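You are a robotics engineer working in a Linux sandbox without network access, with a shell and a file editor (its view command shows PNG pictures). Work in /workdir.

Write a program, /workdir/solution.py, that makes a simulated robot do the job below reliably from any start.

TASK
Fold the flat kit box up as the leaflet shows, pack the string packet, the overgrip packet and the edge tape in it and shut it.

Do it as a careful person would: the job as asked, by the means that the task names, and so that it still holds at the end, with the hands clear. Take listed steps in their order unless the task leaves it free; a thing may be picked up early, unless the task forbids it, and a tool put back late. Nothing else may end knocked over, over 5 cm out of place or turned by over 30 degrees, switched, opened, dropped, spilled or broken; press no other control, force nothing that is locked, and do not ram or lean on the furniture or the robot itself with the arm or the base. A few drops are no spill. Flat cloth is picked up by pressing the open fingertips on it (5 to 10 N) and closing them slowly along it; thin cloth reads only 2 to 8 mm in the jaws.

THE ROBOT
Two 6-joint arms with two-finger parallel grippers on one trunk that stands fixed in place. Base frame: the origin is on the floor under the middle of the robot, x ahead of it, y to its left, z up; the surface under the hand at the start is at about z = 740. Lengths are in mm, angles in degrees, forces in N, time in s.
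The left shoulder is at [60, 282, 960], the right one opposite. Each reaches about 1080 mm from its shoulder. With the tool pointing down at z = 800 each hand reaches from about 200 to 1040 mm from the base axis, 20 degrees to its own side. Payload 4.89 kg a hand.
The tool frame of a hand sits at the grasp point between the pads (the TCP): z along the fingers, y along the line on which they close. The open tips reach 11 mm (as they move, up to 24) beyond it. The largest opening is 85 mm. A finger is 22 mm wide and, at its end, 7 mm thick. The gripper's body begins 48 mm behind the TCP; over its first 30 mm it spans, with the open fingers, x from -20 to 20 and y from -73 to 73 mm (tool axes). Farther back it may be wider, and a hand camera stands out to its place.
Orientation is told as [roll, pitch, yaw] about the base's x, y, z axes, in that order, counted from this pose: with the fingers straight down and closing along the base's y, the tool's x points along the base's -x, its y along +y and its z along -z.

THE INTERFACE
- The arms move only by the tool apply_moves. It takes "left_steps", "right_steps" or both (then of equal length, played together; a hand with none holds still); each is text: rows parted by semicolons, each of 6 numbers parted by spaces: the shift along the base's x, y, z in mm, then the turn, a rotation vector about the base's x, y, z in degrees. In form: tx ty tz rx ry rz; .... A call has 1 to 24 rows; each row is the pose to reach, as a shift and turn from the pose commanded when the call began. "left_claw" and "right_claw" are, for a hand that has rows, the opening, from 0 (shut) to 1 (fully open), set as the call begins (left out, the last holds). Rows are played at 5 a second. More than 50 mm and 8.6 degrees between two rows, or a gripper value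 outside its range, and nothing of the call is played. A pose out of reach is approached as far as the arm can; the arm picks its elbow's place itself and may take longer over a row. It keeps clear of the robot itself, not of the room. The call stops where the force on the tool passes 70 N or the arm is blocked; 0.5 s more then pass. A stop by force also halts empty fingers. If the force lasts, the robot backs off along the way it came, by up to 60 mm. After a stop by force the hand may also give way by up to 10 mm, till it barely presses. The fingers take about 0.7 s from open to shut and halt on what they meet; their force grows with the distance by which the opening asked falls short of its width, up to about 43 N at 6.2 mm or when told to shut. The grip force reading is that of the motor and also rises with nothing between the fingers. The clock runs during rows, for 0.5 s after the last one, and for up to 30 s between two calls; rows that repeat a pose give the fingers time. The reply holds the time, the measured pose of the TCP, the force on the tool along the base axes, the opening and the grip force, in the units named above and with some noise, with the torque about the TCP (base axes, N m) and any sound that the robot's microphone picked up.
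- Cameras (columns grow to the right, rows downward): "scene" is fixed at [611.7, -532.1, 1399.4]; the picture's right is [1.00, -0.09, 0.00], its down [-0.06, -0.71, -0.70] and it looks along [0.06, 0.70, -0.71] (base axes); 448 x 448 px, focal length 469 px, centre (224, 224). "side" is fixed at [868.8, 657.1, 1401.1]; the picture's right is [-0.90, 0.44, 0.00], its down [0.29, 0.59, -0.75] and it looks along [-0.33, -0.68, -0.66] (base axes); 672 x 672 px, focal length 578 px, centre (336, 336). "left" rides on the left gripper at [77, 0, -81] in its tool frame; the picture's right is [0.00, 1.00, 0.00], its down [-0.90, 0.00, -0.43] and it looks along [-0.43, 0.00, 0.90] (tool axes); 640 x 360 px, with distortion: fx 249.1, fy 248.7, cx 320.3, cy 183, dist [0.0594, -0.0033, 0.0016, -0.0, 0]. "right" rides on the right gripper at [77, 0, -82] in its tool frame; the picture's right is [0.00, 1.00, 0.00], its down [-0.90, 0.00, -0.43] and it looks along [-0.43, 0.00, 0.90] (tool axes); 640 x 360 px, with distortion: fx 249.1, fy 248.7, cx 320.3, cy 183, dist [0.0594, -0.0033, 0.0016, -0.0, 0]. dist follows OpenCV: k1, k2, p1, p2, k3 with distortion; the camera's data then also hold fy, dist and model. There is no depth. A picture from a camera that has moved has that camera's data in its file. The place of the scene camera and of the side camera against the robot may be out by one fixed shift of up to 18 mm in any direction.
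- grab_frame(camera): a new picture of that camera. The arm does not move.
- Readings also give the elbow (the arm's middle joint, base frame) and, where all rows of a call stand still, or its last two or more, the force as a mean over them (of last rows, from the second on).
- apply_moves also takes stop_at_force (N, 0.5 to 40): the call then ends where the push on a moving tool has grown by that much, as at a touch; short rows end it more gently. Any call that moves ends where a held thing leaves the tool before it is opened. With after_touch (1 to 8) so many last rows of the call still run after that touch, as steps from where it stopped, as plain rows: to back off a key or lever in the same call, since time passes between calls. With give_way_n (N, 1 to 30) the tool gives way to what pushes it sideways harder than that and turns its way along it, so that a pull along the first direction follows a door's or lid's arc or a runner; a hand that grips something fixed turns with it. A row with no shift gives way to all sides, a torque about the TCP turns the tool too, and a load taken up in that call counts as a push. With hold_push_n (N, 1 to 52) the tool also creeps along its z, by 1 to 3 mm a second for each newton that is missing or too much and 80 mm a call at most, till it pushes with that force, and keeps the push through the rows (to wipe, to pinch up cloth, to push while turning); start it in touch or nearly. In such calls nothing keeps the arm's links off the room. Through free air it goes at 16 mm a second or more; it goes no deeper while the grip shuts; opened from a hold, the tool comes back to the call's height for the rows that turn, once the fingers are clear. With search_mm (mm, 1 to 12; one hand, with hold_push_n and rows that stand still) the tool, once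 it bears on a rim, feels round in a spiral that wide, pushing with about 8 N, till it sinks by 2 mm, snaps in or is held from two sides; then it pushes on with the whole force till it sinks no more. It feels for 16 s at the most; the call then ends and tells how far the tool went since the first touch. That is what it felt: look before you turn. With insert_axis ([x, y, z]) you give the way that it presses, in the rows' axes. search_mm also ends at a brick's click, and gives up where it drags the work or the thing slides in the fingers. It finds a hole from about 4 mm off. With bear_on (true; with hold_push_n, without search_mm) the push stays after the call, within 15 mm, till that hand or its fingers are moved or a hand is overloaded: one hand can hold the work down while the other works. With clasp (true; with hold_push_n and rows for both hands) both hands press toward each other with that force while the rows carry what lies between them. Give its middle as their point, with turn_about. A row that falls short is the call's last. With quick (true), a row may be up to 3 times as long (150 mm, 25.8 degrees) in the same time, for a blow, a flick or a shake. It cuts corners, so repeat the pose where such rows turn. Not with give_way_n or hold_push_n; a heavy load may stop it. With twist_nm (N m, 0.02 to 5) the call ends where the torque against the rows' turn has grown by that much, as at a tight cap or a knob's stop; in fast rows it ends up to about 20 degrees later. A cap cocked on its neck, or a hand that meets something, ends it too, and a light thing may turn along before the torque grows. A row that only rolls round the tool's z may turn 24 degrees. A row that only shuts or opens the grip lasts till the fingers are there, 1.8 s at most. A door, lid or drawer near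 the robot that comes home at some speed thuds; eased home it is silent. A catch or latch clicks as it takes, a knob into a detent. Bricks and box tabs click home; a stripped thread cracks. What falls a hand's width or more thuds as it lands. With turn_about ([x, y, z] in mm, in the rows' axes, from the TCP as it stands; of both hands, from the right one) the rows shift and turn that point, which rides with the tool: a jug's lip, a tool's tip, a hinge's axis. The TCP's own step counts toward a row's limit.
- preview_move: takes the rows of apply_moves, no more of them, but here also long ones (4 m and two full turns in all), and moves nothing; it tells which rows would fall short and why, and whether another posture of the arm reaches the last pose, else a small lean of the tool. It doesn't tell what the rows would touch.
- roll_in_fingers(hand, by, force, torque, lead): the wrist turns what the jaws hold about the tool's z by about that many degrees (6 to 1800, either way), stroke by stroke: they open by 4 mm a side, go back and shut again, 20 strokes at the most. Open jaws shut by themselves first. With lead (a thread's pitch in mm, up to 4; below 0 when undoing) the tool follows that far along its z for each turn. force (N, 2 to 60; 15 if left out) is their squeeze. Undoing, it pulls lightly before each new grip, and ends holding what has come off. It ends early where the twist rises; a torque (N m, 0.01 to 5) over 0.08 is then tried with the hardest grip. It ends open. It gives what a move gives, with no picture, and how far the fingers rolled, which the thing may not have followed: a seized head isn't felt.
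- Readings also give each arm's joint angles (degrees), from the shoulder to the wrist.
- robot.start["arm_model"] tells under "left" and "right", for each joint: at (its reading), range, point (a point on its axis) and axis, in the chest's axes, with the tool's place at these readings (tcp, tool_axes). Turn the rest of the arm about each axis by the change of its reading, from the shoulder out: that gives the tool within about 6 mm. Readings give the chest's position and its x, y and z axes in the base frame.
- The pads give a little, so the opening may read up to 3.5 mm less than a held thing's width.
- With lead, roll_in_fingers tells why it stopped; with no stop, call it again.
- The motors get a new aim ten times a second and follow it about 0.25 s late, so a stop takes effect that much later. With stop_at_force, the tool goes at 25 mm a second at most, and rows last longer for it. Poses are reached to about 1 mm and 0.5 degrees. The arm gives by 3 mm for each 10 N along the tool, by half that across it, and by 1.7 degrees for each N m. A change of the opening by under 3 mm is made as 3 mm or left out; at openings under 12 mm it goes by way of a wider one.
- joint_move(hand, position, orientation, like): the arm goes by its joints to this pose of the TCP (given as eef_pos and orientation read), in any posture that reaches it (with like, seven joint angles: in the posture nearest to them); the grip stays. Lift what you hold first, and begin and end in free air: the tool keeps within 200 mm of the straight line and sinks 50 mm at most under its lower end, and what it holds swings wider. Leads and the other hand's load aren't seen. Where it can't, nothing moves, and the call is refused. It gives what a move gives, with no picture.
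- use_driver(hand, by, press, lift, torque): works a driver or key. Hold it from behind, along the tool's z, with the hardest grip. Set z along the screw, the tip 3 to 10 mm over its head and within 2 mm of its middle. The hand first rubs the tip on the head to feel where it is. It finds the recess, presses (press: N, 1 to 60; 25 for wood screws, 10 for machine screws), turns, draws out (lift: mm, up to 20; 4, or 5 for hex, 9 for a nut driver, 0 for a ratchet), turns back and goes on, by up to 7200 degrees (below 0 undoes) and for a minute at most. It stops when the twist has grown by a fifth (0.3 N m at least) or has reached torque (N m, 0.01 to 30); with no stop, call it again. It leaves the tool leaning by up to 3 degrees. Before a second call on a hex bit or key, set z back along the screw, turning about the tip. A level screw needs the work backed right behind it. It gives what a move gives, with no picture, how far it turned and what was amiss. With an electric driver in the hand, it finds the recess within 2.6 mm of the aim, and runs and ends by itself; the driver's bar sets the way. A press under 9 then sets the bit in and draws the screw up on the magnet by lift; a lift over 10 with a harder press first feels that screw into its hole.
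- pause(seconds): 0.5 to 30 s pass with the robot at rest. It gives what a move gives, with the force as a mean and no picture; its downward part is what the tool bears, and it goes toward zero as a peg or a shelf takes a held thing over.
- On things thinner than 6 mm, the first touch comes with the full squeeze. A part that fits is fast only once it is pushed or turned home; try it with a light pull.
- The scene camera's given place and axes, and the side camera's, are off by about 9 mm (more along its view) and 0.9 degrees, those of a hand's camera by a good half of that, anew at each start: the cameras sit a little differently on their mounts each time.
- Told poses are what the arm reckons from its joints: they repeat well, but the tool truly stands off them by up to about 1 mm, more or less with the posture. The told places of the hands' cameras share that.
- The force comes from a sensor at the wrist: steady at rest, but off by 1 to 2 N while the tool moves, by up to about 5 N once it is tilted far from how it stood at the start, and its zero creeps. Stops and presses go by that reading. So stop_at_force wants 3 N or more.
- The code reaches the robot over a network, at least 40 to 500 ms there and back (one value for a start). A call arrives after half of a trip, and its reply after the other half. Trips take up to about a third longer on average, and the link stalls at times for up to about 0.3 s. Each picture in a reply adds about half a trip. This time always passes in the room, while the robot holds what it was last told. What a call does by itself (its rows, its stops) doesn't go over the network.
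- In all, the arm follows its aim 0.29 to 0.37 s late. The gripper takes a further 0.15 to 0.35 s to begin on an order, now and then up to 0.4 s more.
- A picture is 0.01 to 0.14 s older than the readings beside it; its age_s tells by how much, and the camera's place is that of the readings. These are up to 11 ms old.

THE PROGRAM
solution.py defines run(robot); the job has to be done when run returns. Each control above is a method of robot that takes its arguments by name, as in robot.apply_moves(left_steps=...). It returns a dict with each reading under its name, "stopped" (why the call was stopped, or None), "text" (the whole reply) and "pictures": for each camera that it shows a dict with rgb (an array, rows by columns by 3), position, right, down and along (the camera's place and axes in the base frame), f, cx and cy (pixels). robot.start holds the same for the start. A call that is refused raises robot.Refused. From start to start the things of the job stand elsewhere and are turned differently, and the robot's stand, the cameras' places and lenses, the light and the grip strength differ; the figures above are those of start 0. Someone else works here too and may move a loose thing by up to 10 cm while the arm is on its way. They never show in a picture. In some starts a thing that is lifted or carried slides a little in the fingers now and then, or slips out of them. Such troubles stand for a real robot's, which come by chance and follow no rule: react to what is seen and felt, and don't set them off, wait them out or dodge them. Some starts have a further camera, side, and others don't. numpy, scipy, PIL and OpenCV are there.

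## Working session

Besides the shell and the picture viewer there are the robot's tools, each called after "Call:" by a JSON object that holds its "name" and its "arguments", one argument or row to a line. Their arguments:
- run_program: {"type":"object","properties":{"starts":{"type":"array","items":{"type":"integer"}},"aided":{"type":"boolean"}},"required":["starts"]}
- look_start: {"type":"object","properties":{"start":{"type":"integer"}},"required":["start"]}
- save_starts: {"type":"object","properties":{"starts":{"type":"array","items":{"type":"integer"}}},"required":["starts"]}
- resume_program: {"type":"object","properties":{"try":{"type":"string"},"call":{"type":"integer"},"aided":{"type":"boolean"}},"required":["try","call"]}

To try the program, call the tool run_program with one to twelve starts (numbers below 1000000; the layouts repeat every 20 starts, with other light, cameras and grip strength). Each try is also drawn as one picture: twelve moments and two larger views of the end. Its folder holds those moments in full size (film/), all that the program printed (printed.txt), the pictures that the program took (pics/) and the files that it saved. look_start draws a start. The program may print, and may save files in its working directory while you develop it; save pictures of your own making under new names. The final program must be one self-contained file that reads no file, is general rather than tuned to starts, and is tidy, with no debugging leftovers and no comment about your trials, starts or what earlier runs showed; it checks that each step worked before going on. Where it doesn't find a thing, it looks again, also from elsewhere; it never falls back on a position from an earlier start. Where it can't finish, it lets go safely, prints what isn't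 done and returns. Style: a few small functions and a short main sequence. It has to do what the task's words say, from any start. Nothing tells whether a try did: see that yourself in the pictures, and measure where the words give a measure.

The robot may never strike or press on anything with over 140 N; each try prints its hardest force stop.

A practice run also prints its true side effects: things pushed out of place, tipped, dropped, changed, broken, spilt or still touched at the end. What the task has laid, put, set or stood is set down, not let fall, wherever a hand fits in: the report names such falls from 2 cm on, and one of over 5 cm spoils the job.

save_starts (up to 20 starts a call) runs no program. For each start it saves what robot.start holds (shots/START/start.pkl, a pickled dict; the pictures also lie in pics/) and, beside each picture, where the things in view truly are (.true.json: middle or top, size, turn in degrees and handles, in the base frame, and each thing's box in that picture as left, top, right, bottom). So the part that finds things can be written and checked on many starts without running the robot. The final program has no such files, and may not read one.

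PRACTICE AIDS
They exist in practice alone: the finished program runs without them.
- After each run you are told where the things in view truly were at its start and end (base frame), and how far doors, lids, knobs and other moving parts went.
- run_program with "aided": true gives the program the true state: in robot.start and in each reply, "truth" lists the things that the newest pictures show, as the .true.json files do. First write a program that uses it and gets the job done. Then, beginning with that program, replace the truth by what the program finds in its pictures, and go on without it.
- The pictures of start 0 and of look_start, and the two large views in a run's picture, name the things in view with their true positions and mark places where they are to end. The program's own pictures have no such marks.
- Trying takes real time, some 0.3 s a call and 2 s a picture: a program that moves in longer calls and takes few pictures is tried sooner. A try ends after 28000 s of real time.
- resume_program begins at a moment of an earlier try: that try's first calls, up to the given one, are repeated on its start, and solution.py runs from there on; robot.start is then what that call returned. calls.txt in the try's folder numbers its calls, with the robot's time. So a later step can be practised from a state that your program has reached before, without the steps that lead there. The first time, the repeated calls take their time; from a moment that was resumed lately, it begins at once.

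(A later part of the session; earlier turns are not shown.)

```bash
cd /workdir && cat src/b_vision.py
```

```text
# ---------------------------------------------------------------- the things

Panel = namedtuple("Panel", "parent out hinge corners")
Colour = namedtuple("Colour", "hue least spread")


def prism(outline, height):
    return np.array([(u, v, z) for u, v in outline for z in (0, height)], float)


def both_sides(*outline):
    return [(u, side * v) for u, v in outline for side in (1, -1)]


def blank():
    """The panels as they lie in the flat blank: each hinges on its parent, `hinge` mm along `out`."""
    panels = {
        "floor": (None, X, 0, both_sides((-69, 96.5), (69, 96.5))),
        "front wall": ("floor", -X, 69, both_sides((-68, 97.5), (-113, 97.5))),
        "wall top": ("front wall", -X, 112, both_sides((-111, 93.5), (-119.5, 93.5))),
        "inner wall": ("wall top", -X, 118.7, both_sides((-118, 93.5), (-159, 91))),
        "back wall": ("floor", X, 69, both_sides((68, 96), (113, 96))),
        "lid": ("back wall", X, 112.2, both_sides((111, 92), (241, 92))),
        "flap": ("lid", X, 240.3, both_sides((239.5, 87), (274.5, 75))),
    }
    for hand, side in SIGN.items():
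        for name, parent, out, hinge, outline in (
            ("side", "floor", side * Y, 96.5, [(-66, 95.5), (66, 95.5), (66, 139.2), (-66, 139.2)]),
            ("front ear", hand + " side", -X, 65.8, [(-65, 98.5), (-120.5, 98.5), (-120.5, 127), (-101, 137.5), (-65, 137.5)]),
            ("back ear", hand + " side", X, 65.8, [(65, 98.5), (116.5, 98.5), (116.5, 127), (97, 137.5), (65, 137.5)]),
            ("wing", "lid", side * Y, 92, [(118.5, 91), (121, 100), (134.5, 115), (157, 126.5), (220, 126.5), (233, 91)]),
            ("tab", "inner wall", -X, 159, [(-158, 36), (-162, 38), (-162, 68), (-158, 70)]),
        ):
            panels[hand + " " + name] = parent, out, hinge, [(u, side * v) for u, v in outline]
    return {name: Panel(*panel[:3], prism(panel[3], 3)) for name, panel in panels.items()}


PANELS = blank()


class Box(Frame):
    """The kit box: its place and the angle of every crease."""

    colour = Colour(hue=58, least=0.12, spread=0.12)

    def __init__(self, x, y, yaw):
        super().__init__(x, y, yaw)
        self.angles = dict.fromkeys(PANELS, 0.0)

    def loose(self):
        """The crease that a touch can shift for good, with its angle: the back wall, once it is raised."""
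        return {name: angle for name, angle in self.angles.items() if name == "back wall" and angle}

    def contains(self, point):
        return np.all(np.abs(self.local(point)[:2]) < (70, 97))

    def adjoins(self, point):
        return np.all(np.abs(self.local(point)[:2] - (80, 0)) < (190, 150))

    def solids(self):
        """The corners of each panel in the box's frame."""
        placed = {None: (np.eye(3), 0 * Z)}
        for name, panel in PANELS.items():
            rotation, shift = placed[panel.parent]
            bend = turn(np.cross(panel.out, Z), self.angles[name])
            pivot = panel.hinge * panel.out + 1.5 * Z
            placed[name] = rotation @ bend, shift + rotation @ (pivot - bend @ pivot)
        return [panel.corners @ placed[name][0].T + placed[name][1] for name, panel in PANELS.items()]


class Item(Frame):
    """A thing to pack: a packet, or a roll if it is as long as wide. `slot` is its v in the box."""

    def __init__(self, name, colour, size, slot):
        super().__init__(0, 0, 0)
        self.name, self.colour, self.slot = name, colour, vec(8, slot, 0)
        self.length, self.width, self.height = size
        self.round = self.length == self.width
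        self.tries = 0


def kit():
    return [Item("string packet", Colour(218, 0.15, 0.3), (85, 52, 17), 53),
            Item("overgrip packet", Colour(3, 0.2, 0.2), (70, 46, 19), -56),
            Item("edge tape", Colour(83, 0.33, 0.08), (51, 51, 18), -3)]


# ---------------------------------------------------------------- seeing

class View:
    """A hand camera's picture, with its colours taken relative to the bare table.

    `mount` is the camera's error of place (mm) and attitude (degrees) in its own axes.
    """

    def __init__(self, picture, mount):
        self.mount = mount
        self.position = np.array(picture["position"], float)
        self.axes = np.array([picture["right"], picture["down"], picture["along"]], float)
        self.focus, self.centre = vec(picture["f"], picture["fy"]), vec(picture["cx"], picture["cy"])
        lens = np.array([[self.focus[0], 0, self.centre[0]], [0, self.focus[1], self.centre[1]], Z])
        self.rgb = cv2.undistort(picture["rgb"], lens, np.array(picture["dist"], float)).astype(np.float32)
        smooth = cv2.GaussianBlur(self.rgb, (0, 0), 0.8)
        chroma = -np.diff(np.log(smooth + 4), axis=2)
        peak, blue = smooth.max(axis=2), smooth[..., 2]
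        bare = (blue >= np.percentile(blue, 55)) & (np.abs(chroma).max(axis=2) < 0.3)
        if np.sum(bare & (peak < 250)) > 5000:
            bare &= peak < 250
        self.chroma = chroma - np.median(chroma[bare], axis=0)
        self.light = peak / np.percentile(peak, 80)
        self.masks = {}

    def camera(self):
        return self.position + self.mount[:3] @ self.axes, turn(self.mount[3:], 1) @ self.axes

    def project(self, points):
        position, axes = self.camera()
        seen = (points - position) @ axes.T
        return self.centre + self.focus * seen[..., :2] / np.maximum(seen[..., 2:], 1)

    def onto(self, pixels, height):
        """Where the pixels' rays meet the level this high above the table."""
        position, axes = self.camera()
        rays = np.c_[(pixels - self.centre) / self.focus, np.ones(len(pixels))] @ axes
        points = position + rays * (TABLE + height - position[2]) / np.minimum(rays[:, 2:], -0.01)
        return np.float32(points[:, :2])

    def mask(self, colour):
        """1 where the picture has this colour, -1 where it plainly has not, else 0."""
        if colour not in self.masks:
            tint, off = np.moveaxis(self.chroma @ turn(Z, colour.hue)[:2, :2], 2, 0)
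            own = (tint > colour.least) & (np.abs(off) < 0.05 + colour.spread * tint) & (self.light > 0.15)
            self.masks[colour] = own.astype(np.float32) - ((tint <= colour.least) & (self.light > 0.35))
        return self.masks[colour]


def sample(image, pixels):
    return cv2.remap(image, pixels.astype(np.float32), None, cv2.INTER_LINEAR)


def silhouette(view, thing):
    """Points on the outline of a thing in a view, as weights on its corners, and their normals."""
    solids = [view.project(thing.world(corners)) for corners in thing.solids()]
    hulls = [ConvexHull(pixels) for pixels in solids]
    corners, first, weights, normals = np.vstack(solids), 0, [], []
    for hull in hulls:
        for ends, line in zip(hull.simplices + first, hull.equations):
            count = min(60, int(np.linalg.norm(np.diff(corners[ends], axis=0)) / 5))
            share = (np.arange(count) + 0.5) / max(count, 1)
            weights.append(np.zeros((count, len(corners))))
            weights[-1][:, ends] = np.stack([share, 1 - share], axis=1)
            normals.append(np.tile(line[:2], (count, 1)))
        first += len(hull.points)
    weights, normals = np.vstack(weights), np.vstack(normals)
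    free = np.ones(len(weights), bool)
    for hull in hulls:
        for reach in (0.3, 6):
            outside = (weights @ corners + reach * normals) @ hull.equations[:, :2].T + hull.equations[:, 2]
            free &= outside.max(axis=1) > 0
    return weights[free], normals[free]


def find_edges(view, thing, reach):
    """Match the thing's outline to the nearest edges between its colour and the table."""
    weights, normals = silhouette(view, thing)
    pixels = weights @ view.project(thing.world(np.vstack(thing.solids())))
    steps = np.arange(-reach, reach + 1)
    inner, outer = (np.mean([sample(view.mask(thing.colour), pixels[:, None] + (steps + d)[:, None] * normals[:, None])
                             for d in band], axis=0) for band in ((-2, -3, -4), (2, 3, 4)))
    quality = np.minimum(inner, -outer) + 0.01 * (inner - outer) - 0.004 * np.abs(steps)
    found = quality.max(axis=1) > 0.6
    weights, normals = weights[found], normals[found]
    pixels = pixels[found] + steps[quality[found].argmax(axis=1), None] * normals
    for _ in range(2 * found.any()):
        colours = sample(view.rgb, pixels[:, None] + np.arange(-3.5, 3.6, 0.5)[:, None] * normals[:, None])
        contrast = colours[:, :2].mean(axis=1) - colours[:, -2:].mean(axis=1)
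        share = np.einsum("nkc,nc->nk", colours - colours[:, -2:].mean(axis=1, keepdims=True), contrast)
        share = np.clip(share / (np.sum(contrast ** 2, axis=1, keepdims=True) + 1), 0, 1)
        pixels = pixels + (share.sum(axis=1, keepdims=True) / 2 - 3.75) * normals
    return weights, normals, pixels


def matched(views, thing):
    """The share of the thing's outline that lies on an edge of its colour."""
    found = sum(len(find_edges(view, thing, 1)[0]) for view in views)
    return found / max(1, sum(len(silhouette(view, thing)[0]) for view in views))


def fit(views, thing, creases=(), mounts=()):
    """Lay the thing's outline on its edges by tuning its place, these creases and these camera mounts."""
    def apply(values):
        thing.place = values[:3].copy()
        if creases:
            thing.angles.update(zip(creases, values[3:]))
        for mount, part in zip(mounts, values[3 + len(creases):].reshape(-1, 6)):
            mount[:] = part

    def errors(values):
        apply(values)
        corners = thing.world(np.vstack(thing.solids()))
        gaps = [np.sum((weights @ view.project(corners) - pixels) * normals, axis=1)
                for view, (weights, normals, pixels) in zip(views, edges)]
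        return np.concatenate(gaps + [(values - start) / doubt])

    start = values = np.concatenate([thing.place, [thing.angles[name] for name in creases], *mounts])
    doubt = np.array([30] * 3 + [10] * len(creases) + [8, 8, 8, 1, 1, 1] * len(mounts))
    for reach in (20, 10, 5, 3):
        edges = [find_edges(view, thing, reach) for view in views]
        values = least_squares(errors, values, loss="cauchy", f_scale=reach / 4, x_scale=doubt, ftol=1e-4).x
        apply(values)


def cover(views, thing):
    """The pixels of the thing's colour within its outline, less those that plainly lack it."""
    total, solids = 0, [thing.world(corners) for corners in thing.solids()]
    for view in views:
        inside = np.zeros(view.light.shape, np.uint8)
        for corners in solids:
            cv2.fillConvexPoly(inside, cv2.convexHull(view.project(corners).round().astype(np.int32)), 1)
        total += view.mask(thing.colour)[inside > 0].sum()
    return total


def search(views, thing, span, swing):
    """Move the thing to the place within `span` mm and `swing` degrees that covers its colour best."""
    solids, random = thing.solids(), np.random.default_rng(0)
    sizes = np.array([ConvexHull(corners).volume for corners in solids])
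    points = np.vstack([random.dirichlet([0.3] * len(corners), int(1 + 400 * size / sizes.sum())) @ corners
                        for corners, size in zip(solids, sizes)])
    for count in (12, 4):
        shifts = np.stack(np.meshgrid(*[np.linspace(-span, span, 2 * count + 1)] * 2, 0), axis=-1).reshape(-1, 1, 3)
        best = []
        for yaw in thing.place[2] + np.linspace(-swing, swing, count + 1):
            placed = Frame(*thing.place[:2], yaw).world(points) + shifts
            score = sum(sample(view.mask(thing.colour), view.project(placed)).sum(axis=1) for view in views)
            best.append((score.max(), *(thing.place[:2] + shifts[score.argmax(), 0, :2]), yaw))
        thing.place = vec(*max(best)[1:])
        span, swing = span / count, 1.5 * swing / count


def gauge(views, box, goal):
    """Find how far the creases have come towards their goal: first all together, then one by one."""
    def choose(choices, usual):
        def score(angles):
            box.angles.update(angles)
            return cover(views, box) - sum(abs(angles[name] - usual[name]) for name in angles)

        box.angles.update(max(choices, key=score))

    choose([{name: share * angle for name, angle in goal.items()} for share in np.linspace(0, 1, 11)], goal)
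    for name in goal:
        choose([{name: angle} for angle in (box.angles[name], *range(-6, 127, 6))], dict(box.angles))


def patches(view, colour):
    """The outlines of the solid patches of a colour, in pixels."""
    mask = cv2.morphologyEx(np.uint8(view.mask(colour) > 0), cv2.MORPH_CLOSE, np.ones((5, 5)))
    for contour in cv2.findContours(mask, cv2.RETR_EXTERNAL, cv2.CHAIN_APPROX_SIMPLE)[0]:
        hull = cv2.convexHull(contour)
        if cv2.contourArea(contour) > max(100, 0.75 * cv2.contourArea(hull)):
            yield hull[:, 0]


def spot(views, item, floor=0):
    """Set the item on a patch of its colour that has its size; False if there is none.

    A patch may take in side faces that look at the camera, so its far edges place the item.
    """
    size, found = vec(item.length, item.width), []
    for view in views:
        eye = view.camera()[0] - TABLE * Z
        for patch in patches(view, item.colour):
            outline = view.onto(patch, floor + item.height)
            _, sides, angle = cv2.minAreaRect(outline)
            if cv2.contourArea(outline) < (0.7 if item.round else 0.85) * sides[0] * sides[1]:
                continue
            for yaw in (angle, angle + 90):
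                axes = turn(Z, yaw)[:2, :2]
                spread = (outline - eye[:2]) @ axes
                low, high = spread.min(axis=0), spread.max(axis=0)
                flank = item.height * np.maximum(low, -high).clip(0) / eye[2]
                misfit = np.maximum(size - (high - low), high - low - size - flank - 2).max()
                middle = np.where(low > 0, high - size / 2, np.where(high < 0, low + size / 2, (low + high) / 2))
                if misfit < 7:
                    found.append((max(misfit, 0) + np.linalg.norm(middle) / 50, *(eye[:2] + axes @ middle), yaw))
    if found:
        item.place = vec(*min(found)[1:])
    return bool(found)


def glimpse(views, item, box):
    """Set the item roughly on its colour in or against the box, however it has come to rest.

    Returns the height at which the views agree on its place, or 0 if it is not there.
    """
    def middle(view, patch, level):
        return vec(*cv2.minAreaRect(view.onto(patch, level))[0], TABLE)

    seen = []
    for view in views:
        near = [patch for patch in patches(view, item.colour) if box.adjoins(middle(view, patch, item.height))
                and cv2.contourArea(view.onto(patch, item.height)) > 400]
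        if near:
            seen.append((view, max(near, key=cv2.contourArea)))
    if not seen:
        return 0
    middles = {level: [middle(view, patch, level) for view, patch in seen] for level in range(10, 50, 3)}
    level = min(middles, key=lambda level: np.std(middles[level], axis=0).sum() + abs(level - item.height) / 100)
    item.place = vec(*np.mean(middles[level], axis=0)[:2], box.place[2])
    return level
```

```bash
cd /workdir && cat src/a_motion.py src/c_steps.py
```

```text
"""Fold the flat kit box, pack the two packets and the edge tape in it and shut it.

Places on the box are given in its own frame, in mm: u runs from the front wall to the
lid, v to the left, z up from the table, and the origin is the middle of the floor.
"""
from collections import namedtuple
from contextlib import suppress

import cv2
import numpy as np
from scipy.optimize import least_squares
from scipy.spatial import ConvexHull
from scipy.spatial.transform import Rotation

TABLE = 740.0
X, Y, Z = np.eye(3)
DOWN = np.diag([-1.0, 1.0, -1.0])
HANDS = ("left", "right")
SIGN = {"left": 1, "right": -1}
OTHER = {"left": "right", "right": "left"}
BEAR = dict(bear_on=True, insert_axis=[0, 0, -1])


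class Failed(Exception):
    """A step did not go as it should."""


# ---------------------------------------------------------------- geometry

def vec(*values):
    return np.array(values, float)


def turn(axis, degrees):
    return Rotation.from_rotvec(axis * degrees, degrees=True).as_matrix()


def lean(towards, degrees, spin=0):
    """Hand attitude: spun about the vertical, then its body tipped towards a direction."""
    return turn(np.cross(Z, towards), degrees) @ turn(Z, spin)


def ray(level, degrees):
    """The level direction raised by an angle."""
    return np.cos(np.radians(degrees)) * level + np.sin(np.radians(degrees)) * Z


def tip_reach(jaws):
    """How far the fingertips stand beyond the TCP at this opening."""
    return np.interp(jaws, [20, 35, 50, 65, 75, 85], [24, 22.9, 20.7, 17.5, 14.6, 10.9])


def offset(start, end):
    """Shift and rotation vector (degrees) from one pose to another."""
    return end[0] - start[0], Rotation.from_matrix(end[1] @ start[1].T).as_rotvec(degrees=True)


class Frame:
    """A place and heading on the table."""

    def __init__(self, x, y, yaw):
        self.place = vec(x, y, yaw)

    @property
    def origin(self):
        return vec(*self.place[:2], TABLE)

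    @property
    def axes(self):
        return turn(Z, self.place[2])

    def world(self, points):
        return self.origin + points @ self.axes.T

    def local(self, point):
        return self.axes.T @ (point - self.origin)

    def pose(self, point, attitude=np.eye(3), jaws=0, pad=None, inset=0):
        """TCP pose that brings the fingertips' middle to a point.

        With `pad`, a direction, it is the lower edge of the pad on that side instead;
        with `inset` it is the spot that far up from the tips.
        """
        tool = self.axes @ attitude @ DOWN
        tcp = self.origin + self.axes @ point - (tip_reach(jaws) - inset) * tool[:, 2]
        if pad is not None:
            tcp -= np.sign(tool[:, 1] @ self.axes @ pad) * jaws / 2 * tool[:, 1]
        return tcp, tool


# ---------------------------------------------------------------- arms

class Arms:
    """Moves the hands through absolute poses and keeps the newest readings."""

    def __init__(self, robot):
        self.robot = robot
        self.reading = robot.start
        self.clicks = 0
        self.carrier = None
        self.aim = {}
        self.sync(*HANDS)

    def pose(self, hand):
        angles = self.reading[hand + "_orientation"]
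        tool = Rotation.from_euler("xyz", angles, degrees=True).as_matrix() @ DOWN
        return np.array(self.reading[hand + "_eef_pos"], float), tool

    def force(self, hand):
        return np.array(self.reading[hand + "_ft_force"], float)

    def jaws(self, hand):
        return self.reading[hand + "_width"]

    def height(self, hand):
        """How high the fingertips are above the table."""
        point, tool = self.pose(hand)
        return point[2] + tip_reach(self.jaws(hand)) * tool[2, 2] - TABLE

    def sync(self, *hands):
        """Count further moves from where the hands really are."""
        for hand in hands:
            self.aim[hand] = self.pose(hand)

    def rows(self, paths, step):
        """Cut the paths, played together, into rows that the robot accepts."""
        rows = {hand: [self.aim[hand]] for hand in paths}
        for goals in zip(*paths.values()):
            legs = {hand: offset(rows[hand][-1], goal) for hand, goal in zip(paths, goals)}
            count = max(max(np.linalg.norm(shift) / step, np.linalg.norm(twist) / 8)
                        for shift, twist in legs.values())
            count = max(1, int(np.ceil(count - 1e-6)))
            for hand, (shift, twist) in legs.items():
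                point, tool = rows[hand][-1]
                rows[hand] += [(point + shift * t, turn(twist, t) @ tool)
                               for t in np.arange(1, count + 1) / count]
        return {hand: poses[1:] for hand, poses in rows.items()}

    def move(self, paths, step=40, rest=1, jaws=None, **options):
        """Play a path for each hand given. True if a touch that was asked for ended it."""
        rows = self.rows({hand: path + path[-1:] * rest for hand, path in paths.items()}, step)
        if jaws is not None:
            options.update({hand + "_claw": float(np.clip(jaws / 85, 0, 1)) for hand in paths})
        for first in range(0, len(rows[next(iter(rows))]), 24):
            part = {hand: poses[first:first + 24] for hand, poses in rows.items()}
            steps = {hand + "_steps": ";".join(
                " ".join("%.2f" % value for value in np.concatenate(offset(self.aim[hand], pose)))
                for pose in poses) for hand, poses in part.items()}
            self.reading = self.robot.apply_moves(**steps, **options)
            self.clicks += self.reading["text"].partition("heard")[2].count("click")
            stopped = self.reading["stopped"]
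            if not stopped:
                self.aim.update({hand: poses[-1] for hand, poses in part.items()})
                continue
            self.sync(*HANDS)
            if "left the tool" in stopped:
                if self.carrier in paths:
                    self.carrier = None
                    raise Failed("it slipped out of the fingers")
                return self.move({hand: path[-1:] for hand, path in paths.items()}, step, rest, **options)
            if "stop_at_force" not in options:
                raise Failed(stopped)
            return True
        return False

    def go(self, hand, *poses, **options):
        return self.move({hand: list(poses)}, **options)

    def shift(self, hand, by, **options):
        point, tool = self.aim[hand]
        return self.go(hand, (point + by, tool), **options)

    def travel(self, poses, jaws=None):
        """Bring the hands to poses in free air and make sure that they got there."""
        self.move({hand: [pose] for hand, pose in poses.items()}, jaws=jaws, rest=2)
        self.sync(*poses)
        for hand, pose in poses.items():
            if np.linalg.norm(self.aim[hand][0] - pose[0]) > 8:
                raise Failed("the %s hand fell short of its place" % hand)

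    def touch_down(self, hand, depth, **options):
        """Lower the hand gently till it touches; False if it felt nothing."""
        return self.shift(hand, -depth * Z, step=2, rest=0, stop_at_force=3, **options)

    def lift(self, hand, height=75):
        """Ease the hand off what it bears on and take it straight up."""
        self.shift(hand, 20 * Z, step=7)
        self.sync(hand)
        self.shift(hand, (height - 20) * Z, rest=0)

    def release(self, hand, jaws):
        """Open the fingers to this width and take the hand up."""
        self.shift(hand, 0 * Z, jaws=jaws, rest=3)
        self.sync(hand)
        self.shift(hand, 70 * Z, step=18, rest=0)


# ---------------------------------------------------------------- folding

class Crease(namedtuple("Crease", "point out length")):
    """A point of a fold line, the way in which its panel lies when flat, the panel's length."""

    def at(self, degrees, radius, inward=0):
        return self.point + radius * ray(self.out, degrees) + inward * ray(self.out, degrees + 90)


class Pad:
    """The outer pad of an open hand, facing a crease."""

    def __init__(self, job, hand, crease, spin, jaws, tilt):
        self.arms, self.box, self.hand = job.arms, job.box, hand
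        self.crease, self.spin, self.jaws, self.tilt = crease, spin, jaws, tilt

    def pose(self, point, upright=0):
        attitude = lean(self.crease.out, self.tilt - upright, self.spin)
        return self.box.pose(point, attitude, self.jaws, self.crease.out)

    def go(self, *points, **options):
        self.arms.go(self.hand, *map(self.pose, points), **options)

    def hover(self, point):
        self.arms.travel({self.hand: self.pose(point)}, self.jaws)

    def force(self):
        return self.box.axes.T @ self.arms.force(self.hand)


def hold(job, hand, point, attitude, jaws, force):
    """Pin the box to the table with the fingertips, so that the other hand can work on it."""
    arms, box = job.arms, job.box
    arms.travel({hand: box.pose(vec(*point[:2], point[2] + 65), attitude, jaws)}, jaws)
    job.check_box(OTHER[hand])
    arms.go(hand, box.pose(point + 8 * Z, attitude, jaws), step=20)
    if not arms.touch_down(hand, 18):
        raise Failed("nothing to bear on")
    arms.shift(hand, 0 * Z, rest=5, hold_push_n=force, **BEAR)
    arms.shift(hand, 0.17 * arms.force(hand) * [1, 1, 0], rest=3, hold_push_n=force, **BEAR)
    arms.sync(hand)


def hold_flat(job, hand, u, v, tilt=20, jaws=50, force=40):
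    """Hold on a panel that lies on the table, leaning to the hand's own side."""
    side = SIGN[hand]
    hold(job, hand, vec(u, side * v, 3), lean(side * Y, tilt, -side * 90), jaws, force)


def hold_front(job, hand):
    """Hold on the top of the finished front wall."""
    side = SIGN[hand]
    hold(job, hand, vec(-75, side * 60, 45), lean(-X, 12) @ lean(side * Y, 10), 0, 30)


def slide_blank(arms, box, holder, by):
    """Ease the push of the hand that holds the blank down and take the blank along under it."""
    push = dict(hold_push_n=12, insert_axis=[0, 0, -1])
    for shift in (0 * X, by):
        arms.sync(holder)
        arms.shift(holder, shift, step=3, rest=5, **push)
    box.place[:2] += by[:2]


def meet_edge(pad, push):
    """Set the pad on the table beside a flat panel and push on its cut edge.

    Returns the radius and depth at which the pad is then aimed and the force's zero.
    """
    crease = pad.crease
    pad.go(crease.at(0, crease.length + 5, 4), step=20, rest=2)
    pad.arms.sync(pad.hand)
    zero, depth, radius = pad.force(), -2.5, crease.length - push / 4
    while depth > -5:
        pad.go(crease.at(0, crease.length + 5, depth), step=3, rest=2)
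        bearing = (pad.force() - zero)[2]
        if bearing > 3:
            break
        depth -= max(0.5, (4.5 - bearing) / 3)
    else:
        pad.arms.lift(pad.hand)
        slide_blank(pad.arms, pad.box, OTHER[pad.hand], 20 * X)
        raise Failed("the panel reached over the table's edge")
    for _ in range(5):
        pad.go(crease.at(0, radius, depth), step=2.5, rest=2)
        missing = push - (pad.force() - zero) @ crease.out
        if missing < 2:
            return radius, depth, zero
        radius -= min(3, missing / 3)
    raise Failed("the panel's edge was not felt")


def prise(pad, push, stages, follow=0):
    """Raise a flat panel by the pad's friction on its edge, far enough to leave it ajar."""
    crease, start = pad.crease, 0
    radius, depth, zero = meet_edge(pad, push)
    for end in stages:
        arc = [pad.pose(crease.at(t, radius, depth), min(0.3 * t, follow))
               for t in np.linspace(start, end, 6)[1:]]
        pad.arms.go(pad.hand, *arc, rest=2)
        felt = (pad.force() - zero) @ ray(crease.out, end)
        if felt < 3:
            raise Failed("the pad slid off the panel's edge")
        radius += np.clip(0.3 * (felt - push), -1.5, 1.5)
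        start = end
    free = crease.length + 7
    pad.arms.go(pad.hand, pad.pose(crease.at(end, free - 2, depth), follow),
                pad.pose(crease.at(end - 23, free)), step=5)
    pad.arms.sync(pad.hand)


def swing(pad, to, aside=0 * Y):
    """Get under a panel that stands ajar and bend it past upright, against its springback."""
    crease, length = pad.crease, pad.crease.length

    def behind(t):
        if t < 90:
            return crease.at(t, length - np.interp(t, [45, 80], [2.5, 0]), -1.5) - 8 * Z + aside
        return crease.at(t, length - np.interp(t, [90, 180], [8, 6]), -1.5) + aside

    angles = [np.degrees(np.arcsin(9 / length)), 25, 35, 45, 55, 65, 78, *np.linspace(90, to, 7)]
    pad.go(crease.at(0, length + 6, 10) + aside, crease.at(0, length + 6, -0.5) + aside, step=12, rest=0)
    pad.go(*map(behind, angles), step=7, rest=2)
    pad.go(*map(behind, np.linspace(to, 70, 7)[1:]), crease.at(70, length + 45) + aside, step=12, rest=0)


def fold_panel(job, name, pad, push, to, aside=0 * Y):
    pad.hover(pad.crease.at(0, pad.crease.length + 5, 70))
    if job.box.angles[name] < 14:
        prise(pad, push, (18, 45))
    swing(pad, to, aside)
    job.arms.lift(OTHER[pad.hand])


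def fold_side(job, hand):
    side = SIGN[hand]
    hold_flat(job, OTHER[hand], 0, 42)
    crease = Crease(vec(0, side * 96.5, 1.5), side * Y, 43)
    fold_panel(job, hand + " side", Pad(job, hand, crease, 0, 50, 6), 14, 157)


def fold_wing(job, hand):
    side = SIGN[hand]
    hold_flat(job, OTHER[hand], 180, 42)
    crease = Crease(vec(188, side * 92, 1.5), side * Y, 34)
    fold_panel(job, hand + " wing", Pad(job, hand, crease, 0, 50, 6), 15, 184)


def fold_flap(job, hand):
    """The flap is bent less than the wings: its spring against the front wall keeps the lid shut."""
    side = SIGN[hand]
    hold_flat(job, OTHER[hand], 160, 30, tilt=24, force=45)
    job.arms.go(hand, job.box.pose(vec(240, side * 70, 110), turn(Z, -side * 90)), rest=0)
    crease = Crease(vec(240.3, side * 12, 1.5), X, 34)
    fold_panel(job, "flap", Pad(job, hand, crease, -side * 90, 65, 4.5), 16, 135, side * 40 * Y)


def fold_ears(job, hand):
    """Sweep both ears of a side inward with the shut fingers, then set the side upright."""
    arms, box, side = job.arms, job.box, SIGN[hand]

    def finger(end, degrees, z=7, gap=0):
        cos, sin = np.cos(np.radians(degrees)), np.sin(np.radians(degrees))
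        off = 11 * abs(sin) + 6 * abs(cos) + 1.5 + gap
        return box.pose(vec(end * (65.8 + 39 * cos + off * sin), side * (96.5 - 39 * sin + off * cos), z))

    hold_flat(job, OTHER[hand], 0, 25, tilt=22, jaws=40, force=25)
    for end in (-1, 1):
        arms.travel({hand: finger(end, -25, 70, gap=6)}, jaws=0)
        arms.go(hand, finger(end, -25, gap=6), step=15, rest=0)
        arms.go(hand, *[finger(end, t) for t in (*range(0, 151, 15), 160, 168)], step=6)
        arms.go(hand, *[finger(end, t) for t in (150, 125, 100, 80, 62)], finger(end, 62, 70), step=14, rest=0)
    path = [box.pose(vec(0, side * v, z), lean(side * Y, 15))
            for v, z in ((130, 70), (130, 30), (103, 30), (125, 30), (130, 80))]
    arms.go(hand, *path[:2], step=25, rest=0)
    arms.go(hand, *path[2:], step=10, rest=0)
    arms.lift(OTHER[hand])


def raise_front(job, hand):
    """Curl the inner wall up from the table, then bring the front wall up from behind it."""
    arms, box, side = job.arms, job.box, SIGN[hand]
    pad = Pad(job, hand, Crease(vec(-114.5, 0, 1.5), -X, 44), -side * 90, 55, 6)
    arms.go(hand, box.pose(vec(-160, side * 60, 110), turn(Z, pad.spin)), rest=0)
    if box.angles["front wall"] + box.angles["inner wall"] < 25:
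        pad.hover(pad.crease.at(0, 49, 70))
        prise(pad, 13, (15, 28, 82), follow=15)

    def finger(point):
        return box.pose(point, lean(-X, 22, pad.spin), inset=5)

    def arc(*steps):
        return [finger(vec(-69, side * 10, 1.5) + radius * ray(-X, t)) for t, radius in steps]

    arms.go(hand, finger(vec(-175, side * 10, 75)), rest=0)
    arms.go(hand, finger(vec(-175, side * 10, 40)), jaws=0, rest=2)
    arms.go(hand, finger(vec(-165, side * 10, 9)), finger(vec(-150, side * 10, 9)),
            *arc((13, 68), (25, 62), (45, 60), (70, 62), (93, 65)), step=7)
    arms.go(hand, *arc((75, 70), (55, 85), (48, 105)), step=12)


def roll_front(job, hand):
    """Straddle the front wall and draw the inner wall over and down as the jaws narrow."""
    arms, box, side = job.arms, job.box, SIGN[hand]

    def on_inner_wall(wall, bend, jaws, radius, gap=0):
        heading = wall + bend
        attitude = lean(-X, np.interp(heading, [180, 225, 270], [25, 15, 0]))
        normal = ray(-X, heading - 90)
        point = (vec(-69, side * 52, 1.5) + 43 * ray(-X, wall) + 6.7 * ray(-X, wall + bend / 4)
                 + radius * ray(-X, heading) + (1.5 + gap) * normal)
        if normal @ attitude @ X < 0:
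            point += 4 * normal - attitude @ vec(3, 0, 4)
        return box.pose(point, attitude @ turn(Z, -side * 90), jaws, X)

    bent = 100 if box.angles["wall top"] + box.angles["inner wall"] > 80 else 0
    point, tool = on_inner_wall(45, max(bent, 45), 48, 34, gap=15)
    arms.travel({hand: (point + 30 * Z, tool)}, jaws=48)
    arms.go(hand, (point, tool), step=15, rest=0)
    arms.go(hand, *[on_inner_wall(wall, max(bent, bend), 48, radius) for wall, bend, radius in
                    ((55, 50, 35), (70, 56, 36), (78, 66, 36), (79, 80, 35), (79, 95, 34))], step=5)
    for wall, bend, jaws in ((80, 110, 43), (82, 125, 38), (84, 140, 31), (86, 152, 25), (88, 163, 19), (90, 172, 14)):
        arms.go(hand, on_inner_wall(wall, bend, jaws, 31), jaws=jaws, step=3, rest=2)
    arms.go(hand, box.pose(vec(-65, side * 52, 14), turn(Z, -side * 90)), jaws=11, step=3, rest=3)


def seat_tabs(job, hand):
    """While one hand's jaws guide the inner wall, the other presses its tabs into the slots."""
    arms, box, presser = job.arms, job.box, OTHER[hand]
    side, clicks = SIGN[presser], arms.clicks
    arms.lift(presser, 85)
    u = box.local(arms.pose(hand)[0])[0]

    def guide(z):
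        return box.pose(vec(u - 1, -side * 52, z), turn(Z, side * 90))

    def press(z, inward=0):
        return box.pose(vec(u, side * 62, z), lean(X, inward) @ lean(side * Y, 14))

    arms.travel({presser: press(85)}, jaws=0)
    arms.go(presser, press(54), press(43), step=8, rest=2)
    arms.go(hand, guide(14), jaws=7, rest=3)
    for z, lower in ((38, 12), (34, 10), (31, 8), (28, 7), (25, 6)):
        arms.move({presser: [press(z)], hand: [guide(lower)]}, step=3, rest=2)
        if arms.force(presser)[2] > (25 if arms.clicks > clicks + 1 else 50):
            break
    arms.go(presser, press(z - 2, inward=12), rest=3)
    arms.lift(presser, 90)


def fold_front(job, hand):
    hold_flat(job, OTHER[hand], 48, 10, tilt=17, jaws=32, force=45)
    if job.box.angles["front wall"] < 30:
        raise_front(job, hand)
    roll_front(job, hand)
    seat_tabs(job, hand)
    job.arms.release(hand, 25)


def draw_nearer(job, hand):
    """Slide the box onto the room that the front strip has left, to have the flap within reach."""
    arms, box, attitude = job.arms, job.box, turn(Z, -SIGN[hand] * 90)
    flap = box.world(vec(270, 0, 0))
    by = np.clip(np.hypot(flap[0] - 60, 420 - abs(flap[1])) - 880, 42, 90)
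    arms.travel({hand: box.pose(vec(-65.5, 0, 90), attitude)}, jaws=35)
    job.check_box(OTHER[hand])
    arms.go(hand, box.pose(vec(-65.5, 0, 24), attitude), step=15, rest=0)
    arms.shift(hand, 0 * Z, jaws=6, rest=3)
    arms.shift(hand, -by * box.axes @ X, step=8)
    box.place[:2] -= by * box.axes[:2, 0]
    arms.release(hand, 35)


def on_lid(wall, heading, radius, v, outward=0):
    """A point at the lid, for the back wall and the lid standing at these angles to the table."""
    return vec(69, v, 1.5) + 43.2 * ray(X, wall) + radius * ray(X, heading) + outward * ray(X, heading - 90)


def raise_back(job, hand):
    """Pinch the flap and carry the lid upright, which creases the back wall."""
    arms, box, side = job.arms, job.box, SIGN[hand]

    def pinch(t):
        tilt, bend = np.interp(t, [0, 20, 95], [0, 20, 35]), np.interp(t, [0, 20, 60, 95], [0, 8, 4, 0])
        point = on_lid(t - 0.75 * bend, t + 0.25 * bend, 128.1, side * 25) + 5.5 * ray(X, tilt + 90)
        return box.pose(point, lean(-X, tilt, -side * 90))

    hold_flat(job, OTHER[hand], -15, 35, tilt=24, jaws=40, force=25)
    point, tool = pinch(0)
    arms.travel({hand: (point + 70 * Z, tool)}, jaws=60)
    arms.go(hand, pinch(0), step=20, rest=0)
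    arms.go(hand, pinch(0), jaws=0, rest=3)
    if not 1.5 < arms.jaws(hand) < 6:
        raise Failed("the flap is not between the fingers")
    arms.go(hand, *map(pinch, (*range(8, 89, 8), 92)), step=12)
    arms.go(hand, *map(pinch, (75, 60, 50)), step=15, rest=0)
    point, tool = pinch(41)
    arms.go(hand, (point, box.axes @ lean(-X, 42, -side * 90) @ DOWN), pinch(41), step=12)
    arms.release(hand, 65)
    arms.lift(OTHER[hand])


def shut_lid(job, hand):
    """Push the lid over with one finger while the other one tucks the flap in behind the front wall.

    The more the lid has been bent before, the more the back wall lags behind it.
    """
    arms, box, side, jaws = job.arms, job.box, SIGN[hand], 60
    pad = Pad(job, hand, Crease(vec(69, side * 40, 1.5), X, 171), -side * 90, jaws, 4.5)
    bent = box.angles["lid"]

    def astride(wall, slope, dip, back=None, tuck=0):
        if back is None:
            back = jaws * np.cos(np.radians(dip)) - 1.5 + tuck
        lag = 0.015 * max(bent, 0) * max(slope - 20, 0)
        point = on_lid(wall - lag, 180 - slope, 128.1 - back, side * 50, 1.5)
        return box.pose(point, lean(-X, dip - slope, pad.spin), jaws, X)

    hold_front(job, OTHER[hand])
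    ahead, _, up = on_lid(box.angles["back wall"], box.angles["back wall"] + bent, 128.1, 0) - pad.crease.point
    ajar, reach = min(np.degrees(np.arctan2(up, ahead)), 90), np.hypot(ahead, up)
    pad.hover(pad.crease.at(ajar + 15, 250))
    pad.go(pad.crease.at(ajar - 3, 215), pad.crease.at(ajar - 12, 187), step=20, rest=0)
    pad.go(*[pad.crease.at(t, reach - 11) for t in np.linspace(ajar - 5, 85, 5)], step=15, rest=0)
    arms.go(hand, astride(90, 75, 62, 15), astride(90, 62, 38, 18), astride(90, 52, 19, 22),
            astride(89, 50, 18, 38), astride(87, 45, 22), astride(85, 35, 24, tuck=3), step=8)
    zero = arms.force(hand)
    for pose in (astride(84, 26, 25, tuck=4), astride(83, 19, 25, tuck=4), astride(83, 13, 22, tuck=4),
                 astride(85, 8, 13, tuck=1), astride(88, 3, 0, 52), astride(89, 0, -5, 46), astride(89, -3, -7, 44),
                 astride(89, -5, -11, 44), astride(89, -7, -15, 44)):
        arms.go(hand, pose, step=8)
        if (arms.force(hand) - zero)[2] > 8:
            break
    arms.lift(hand)
    arms.lift(OTHER[hand])
```

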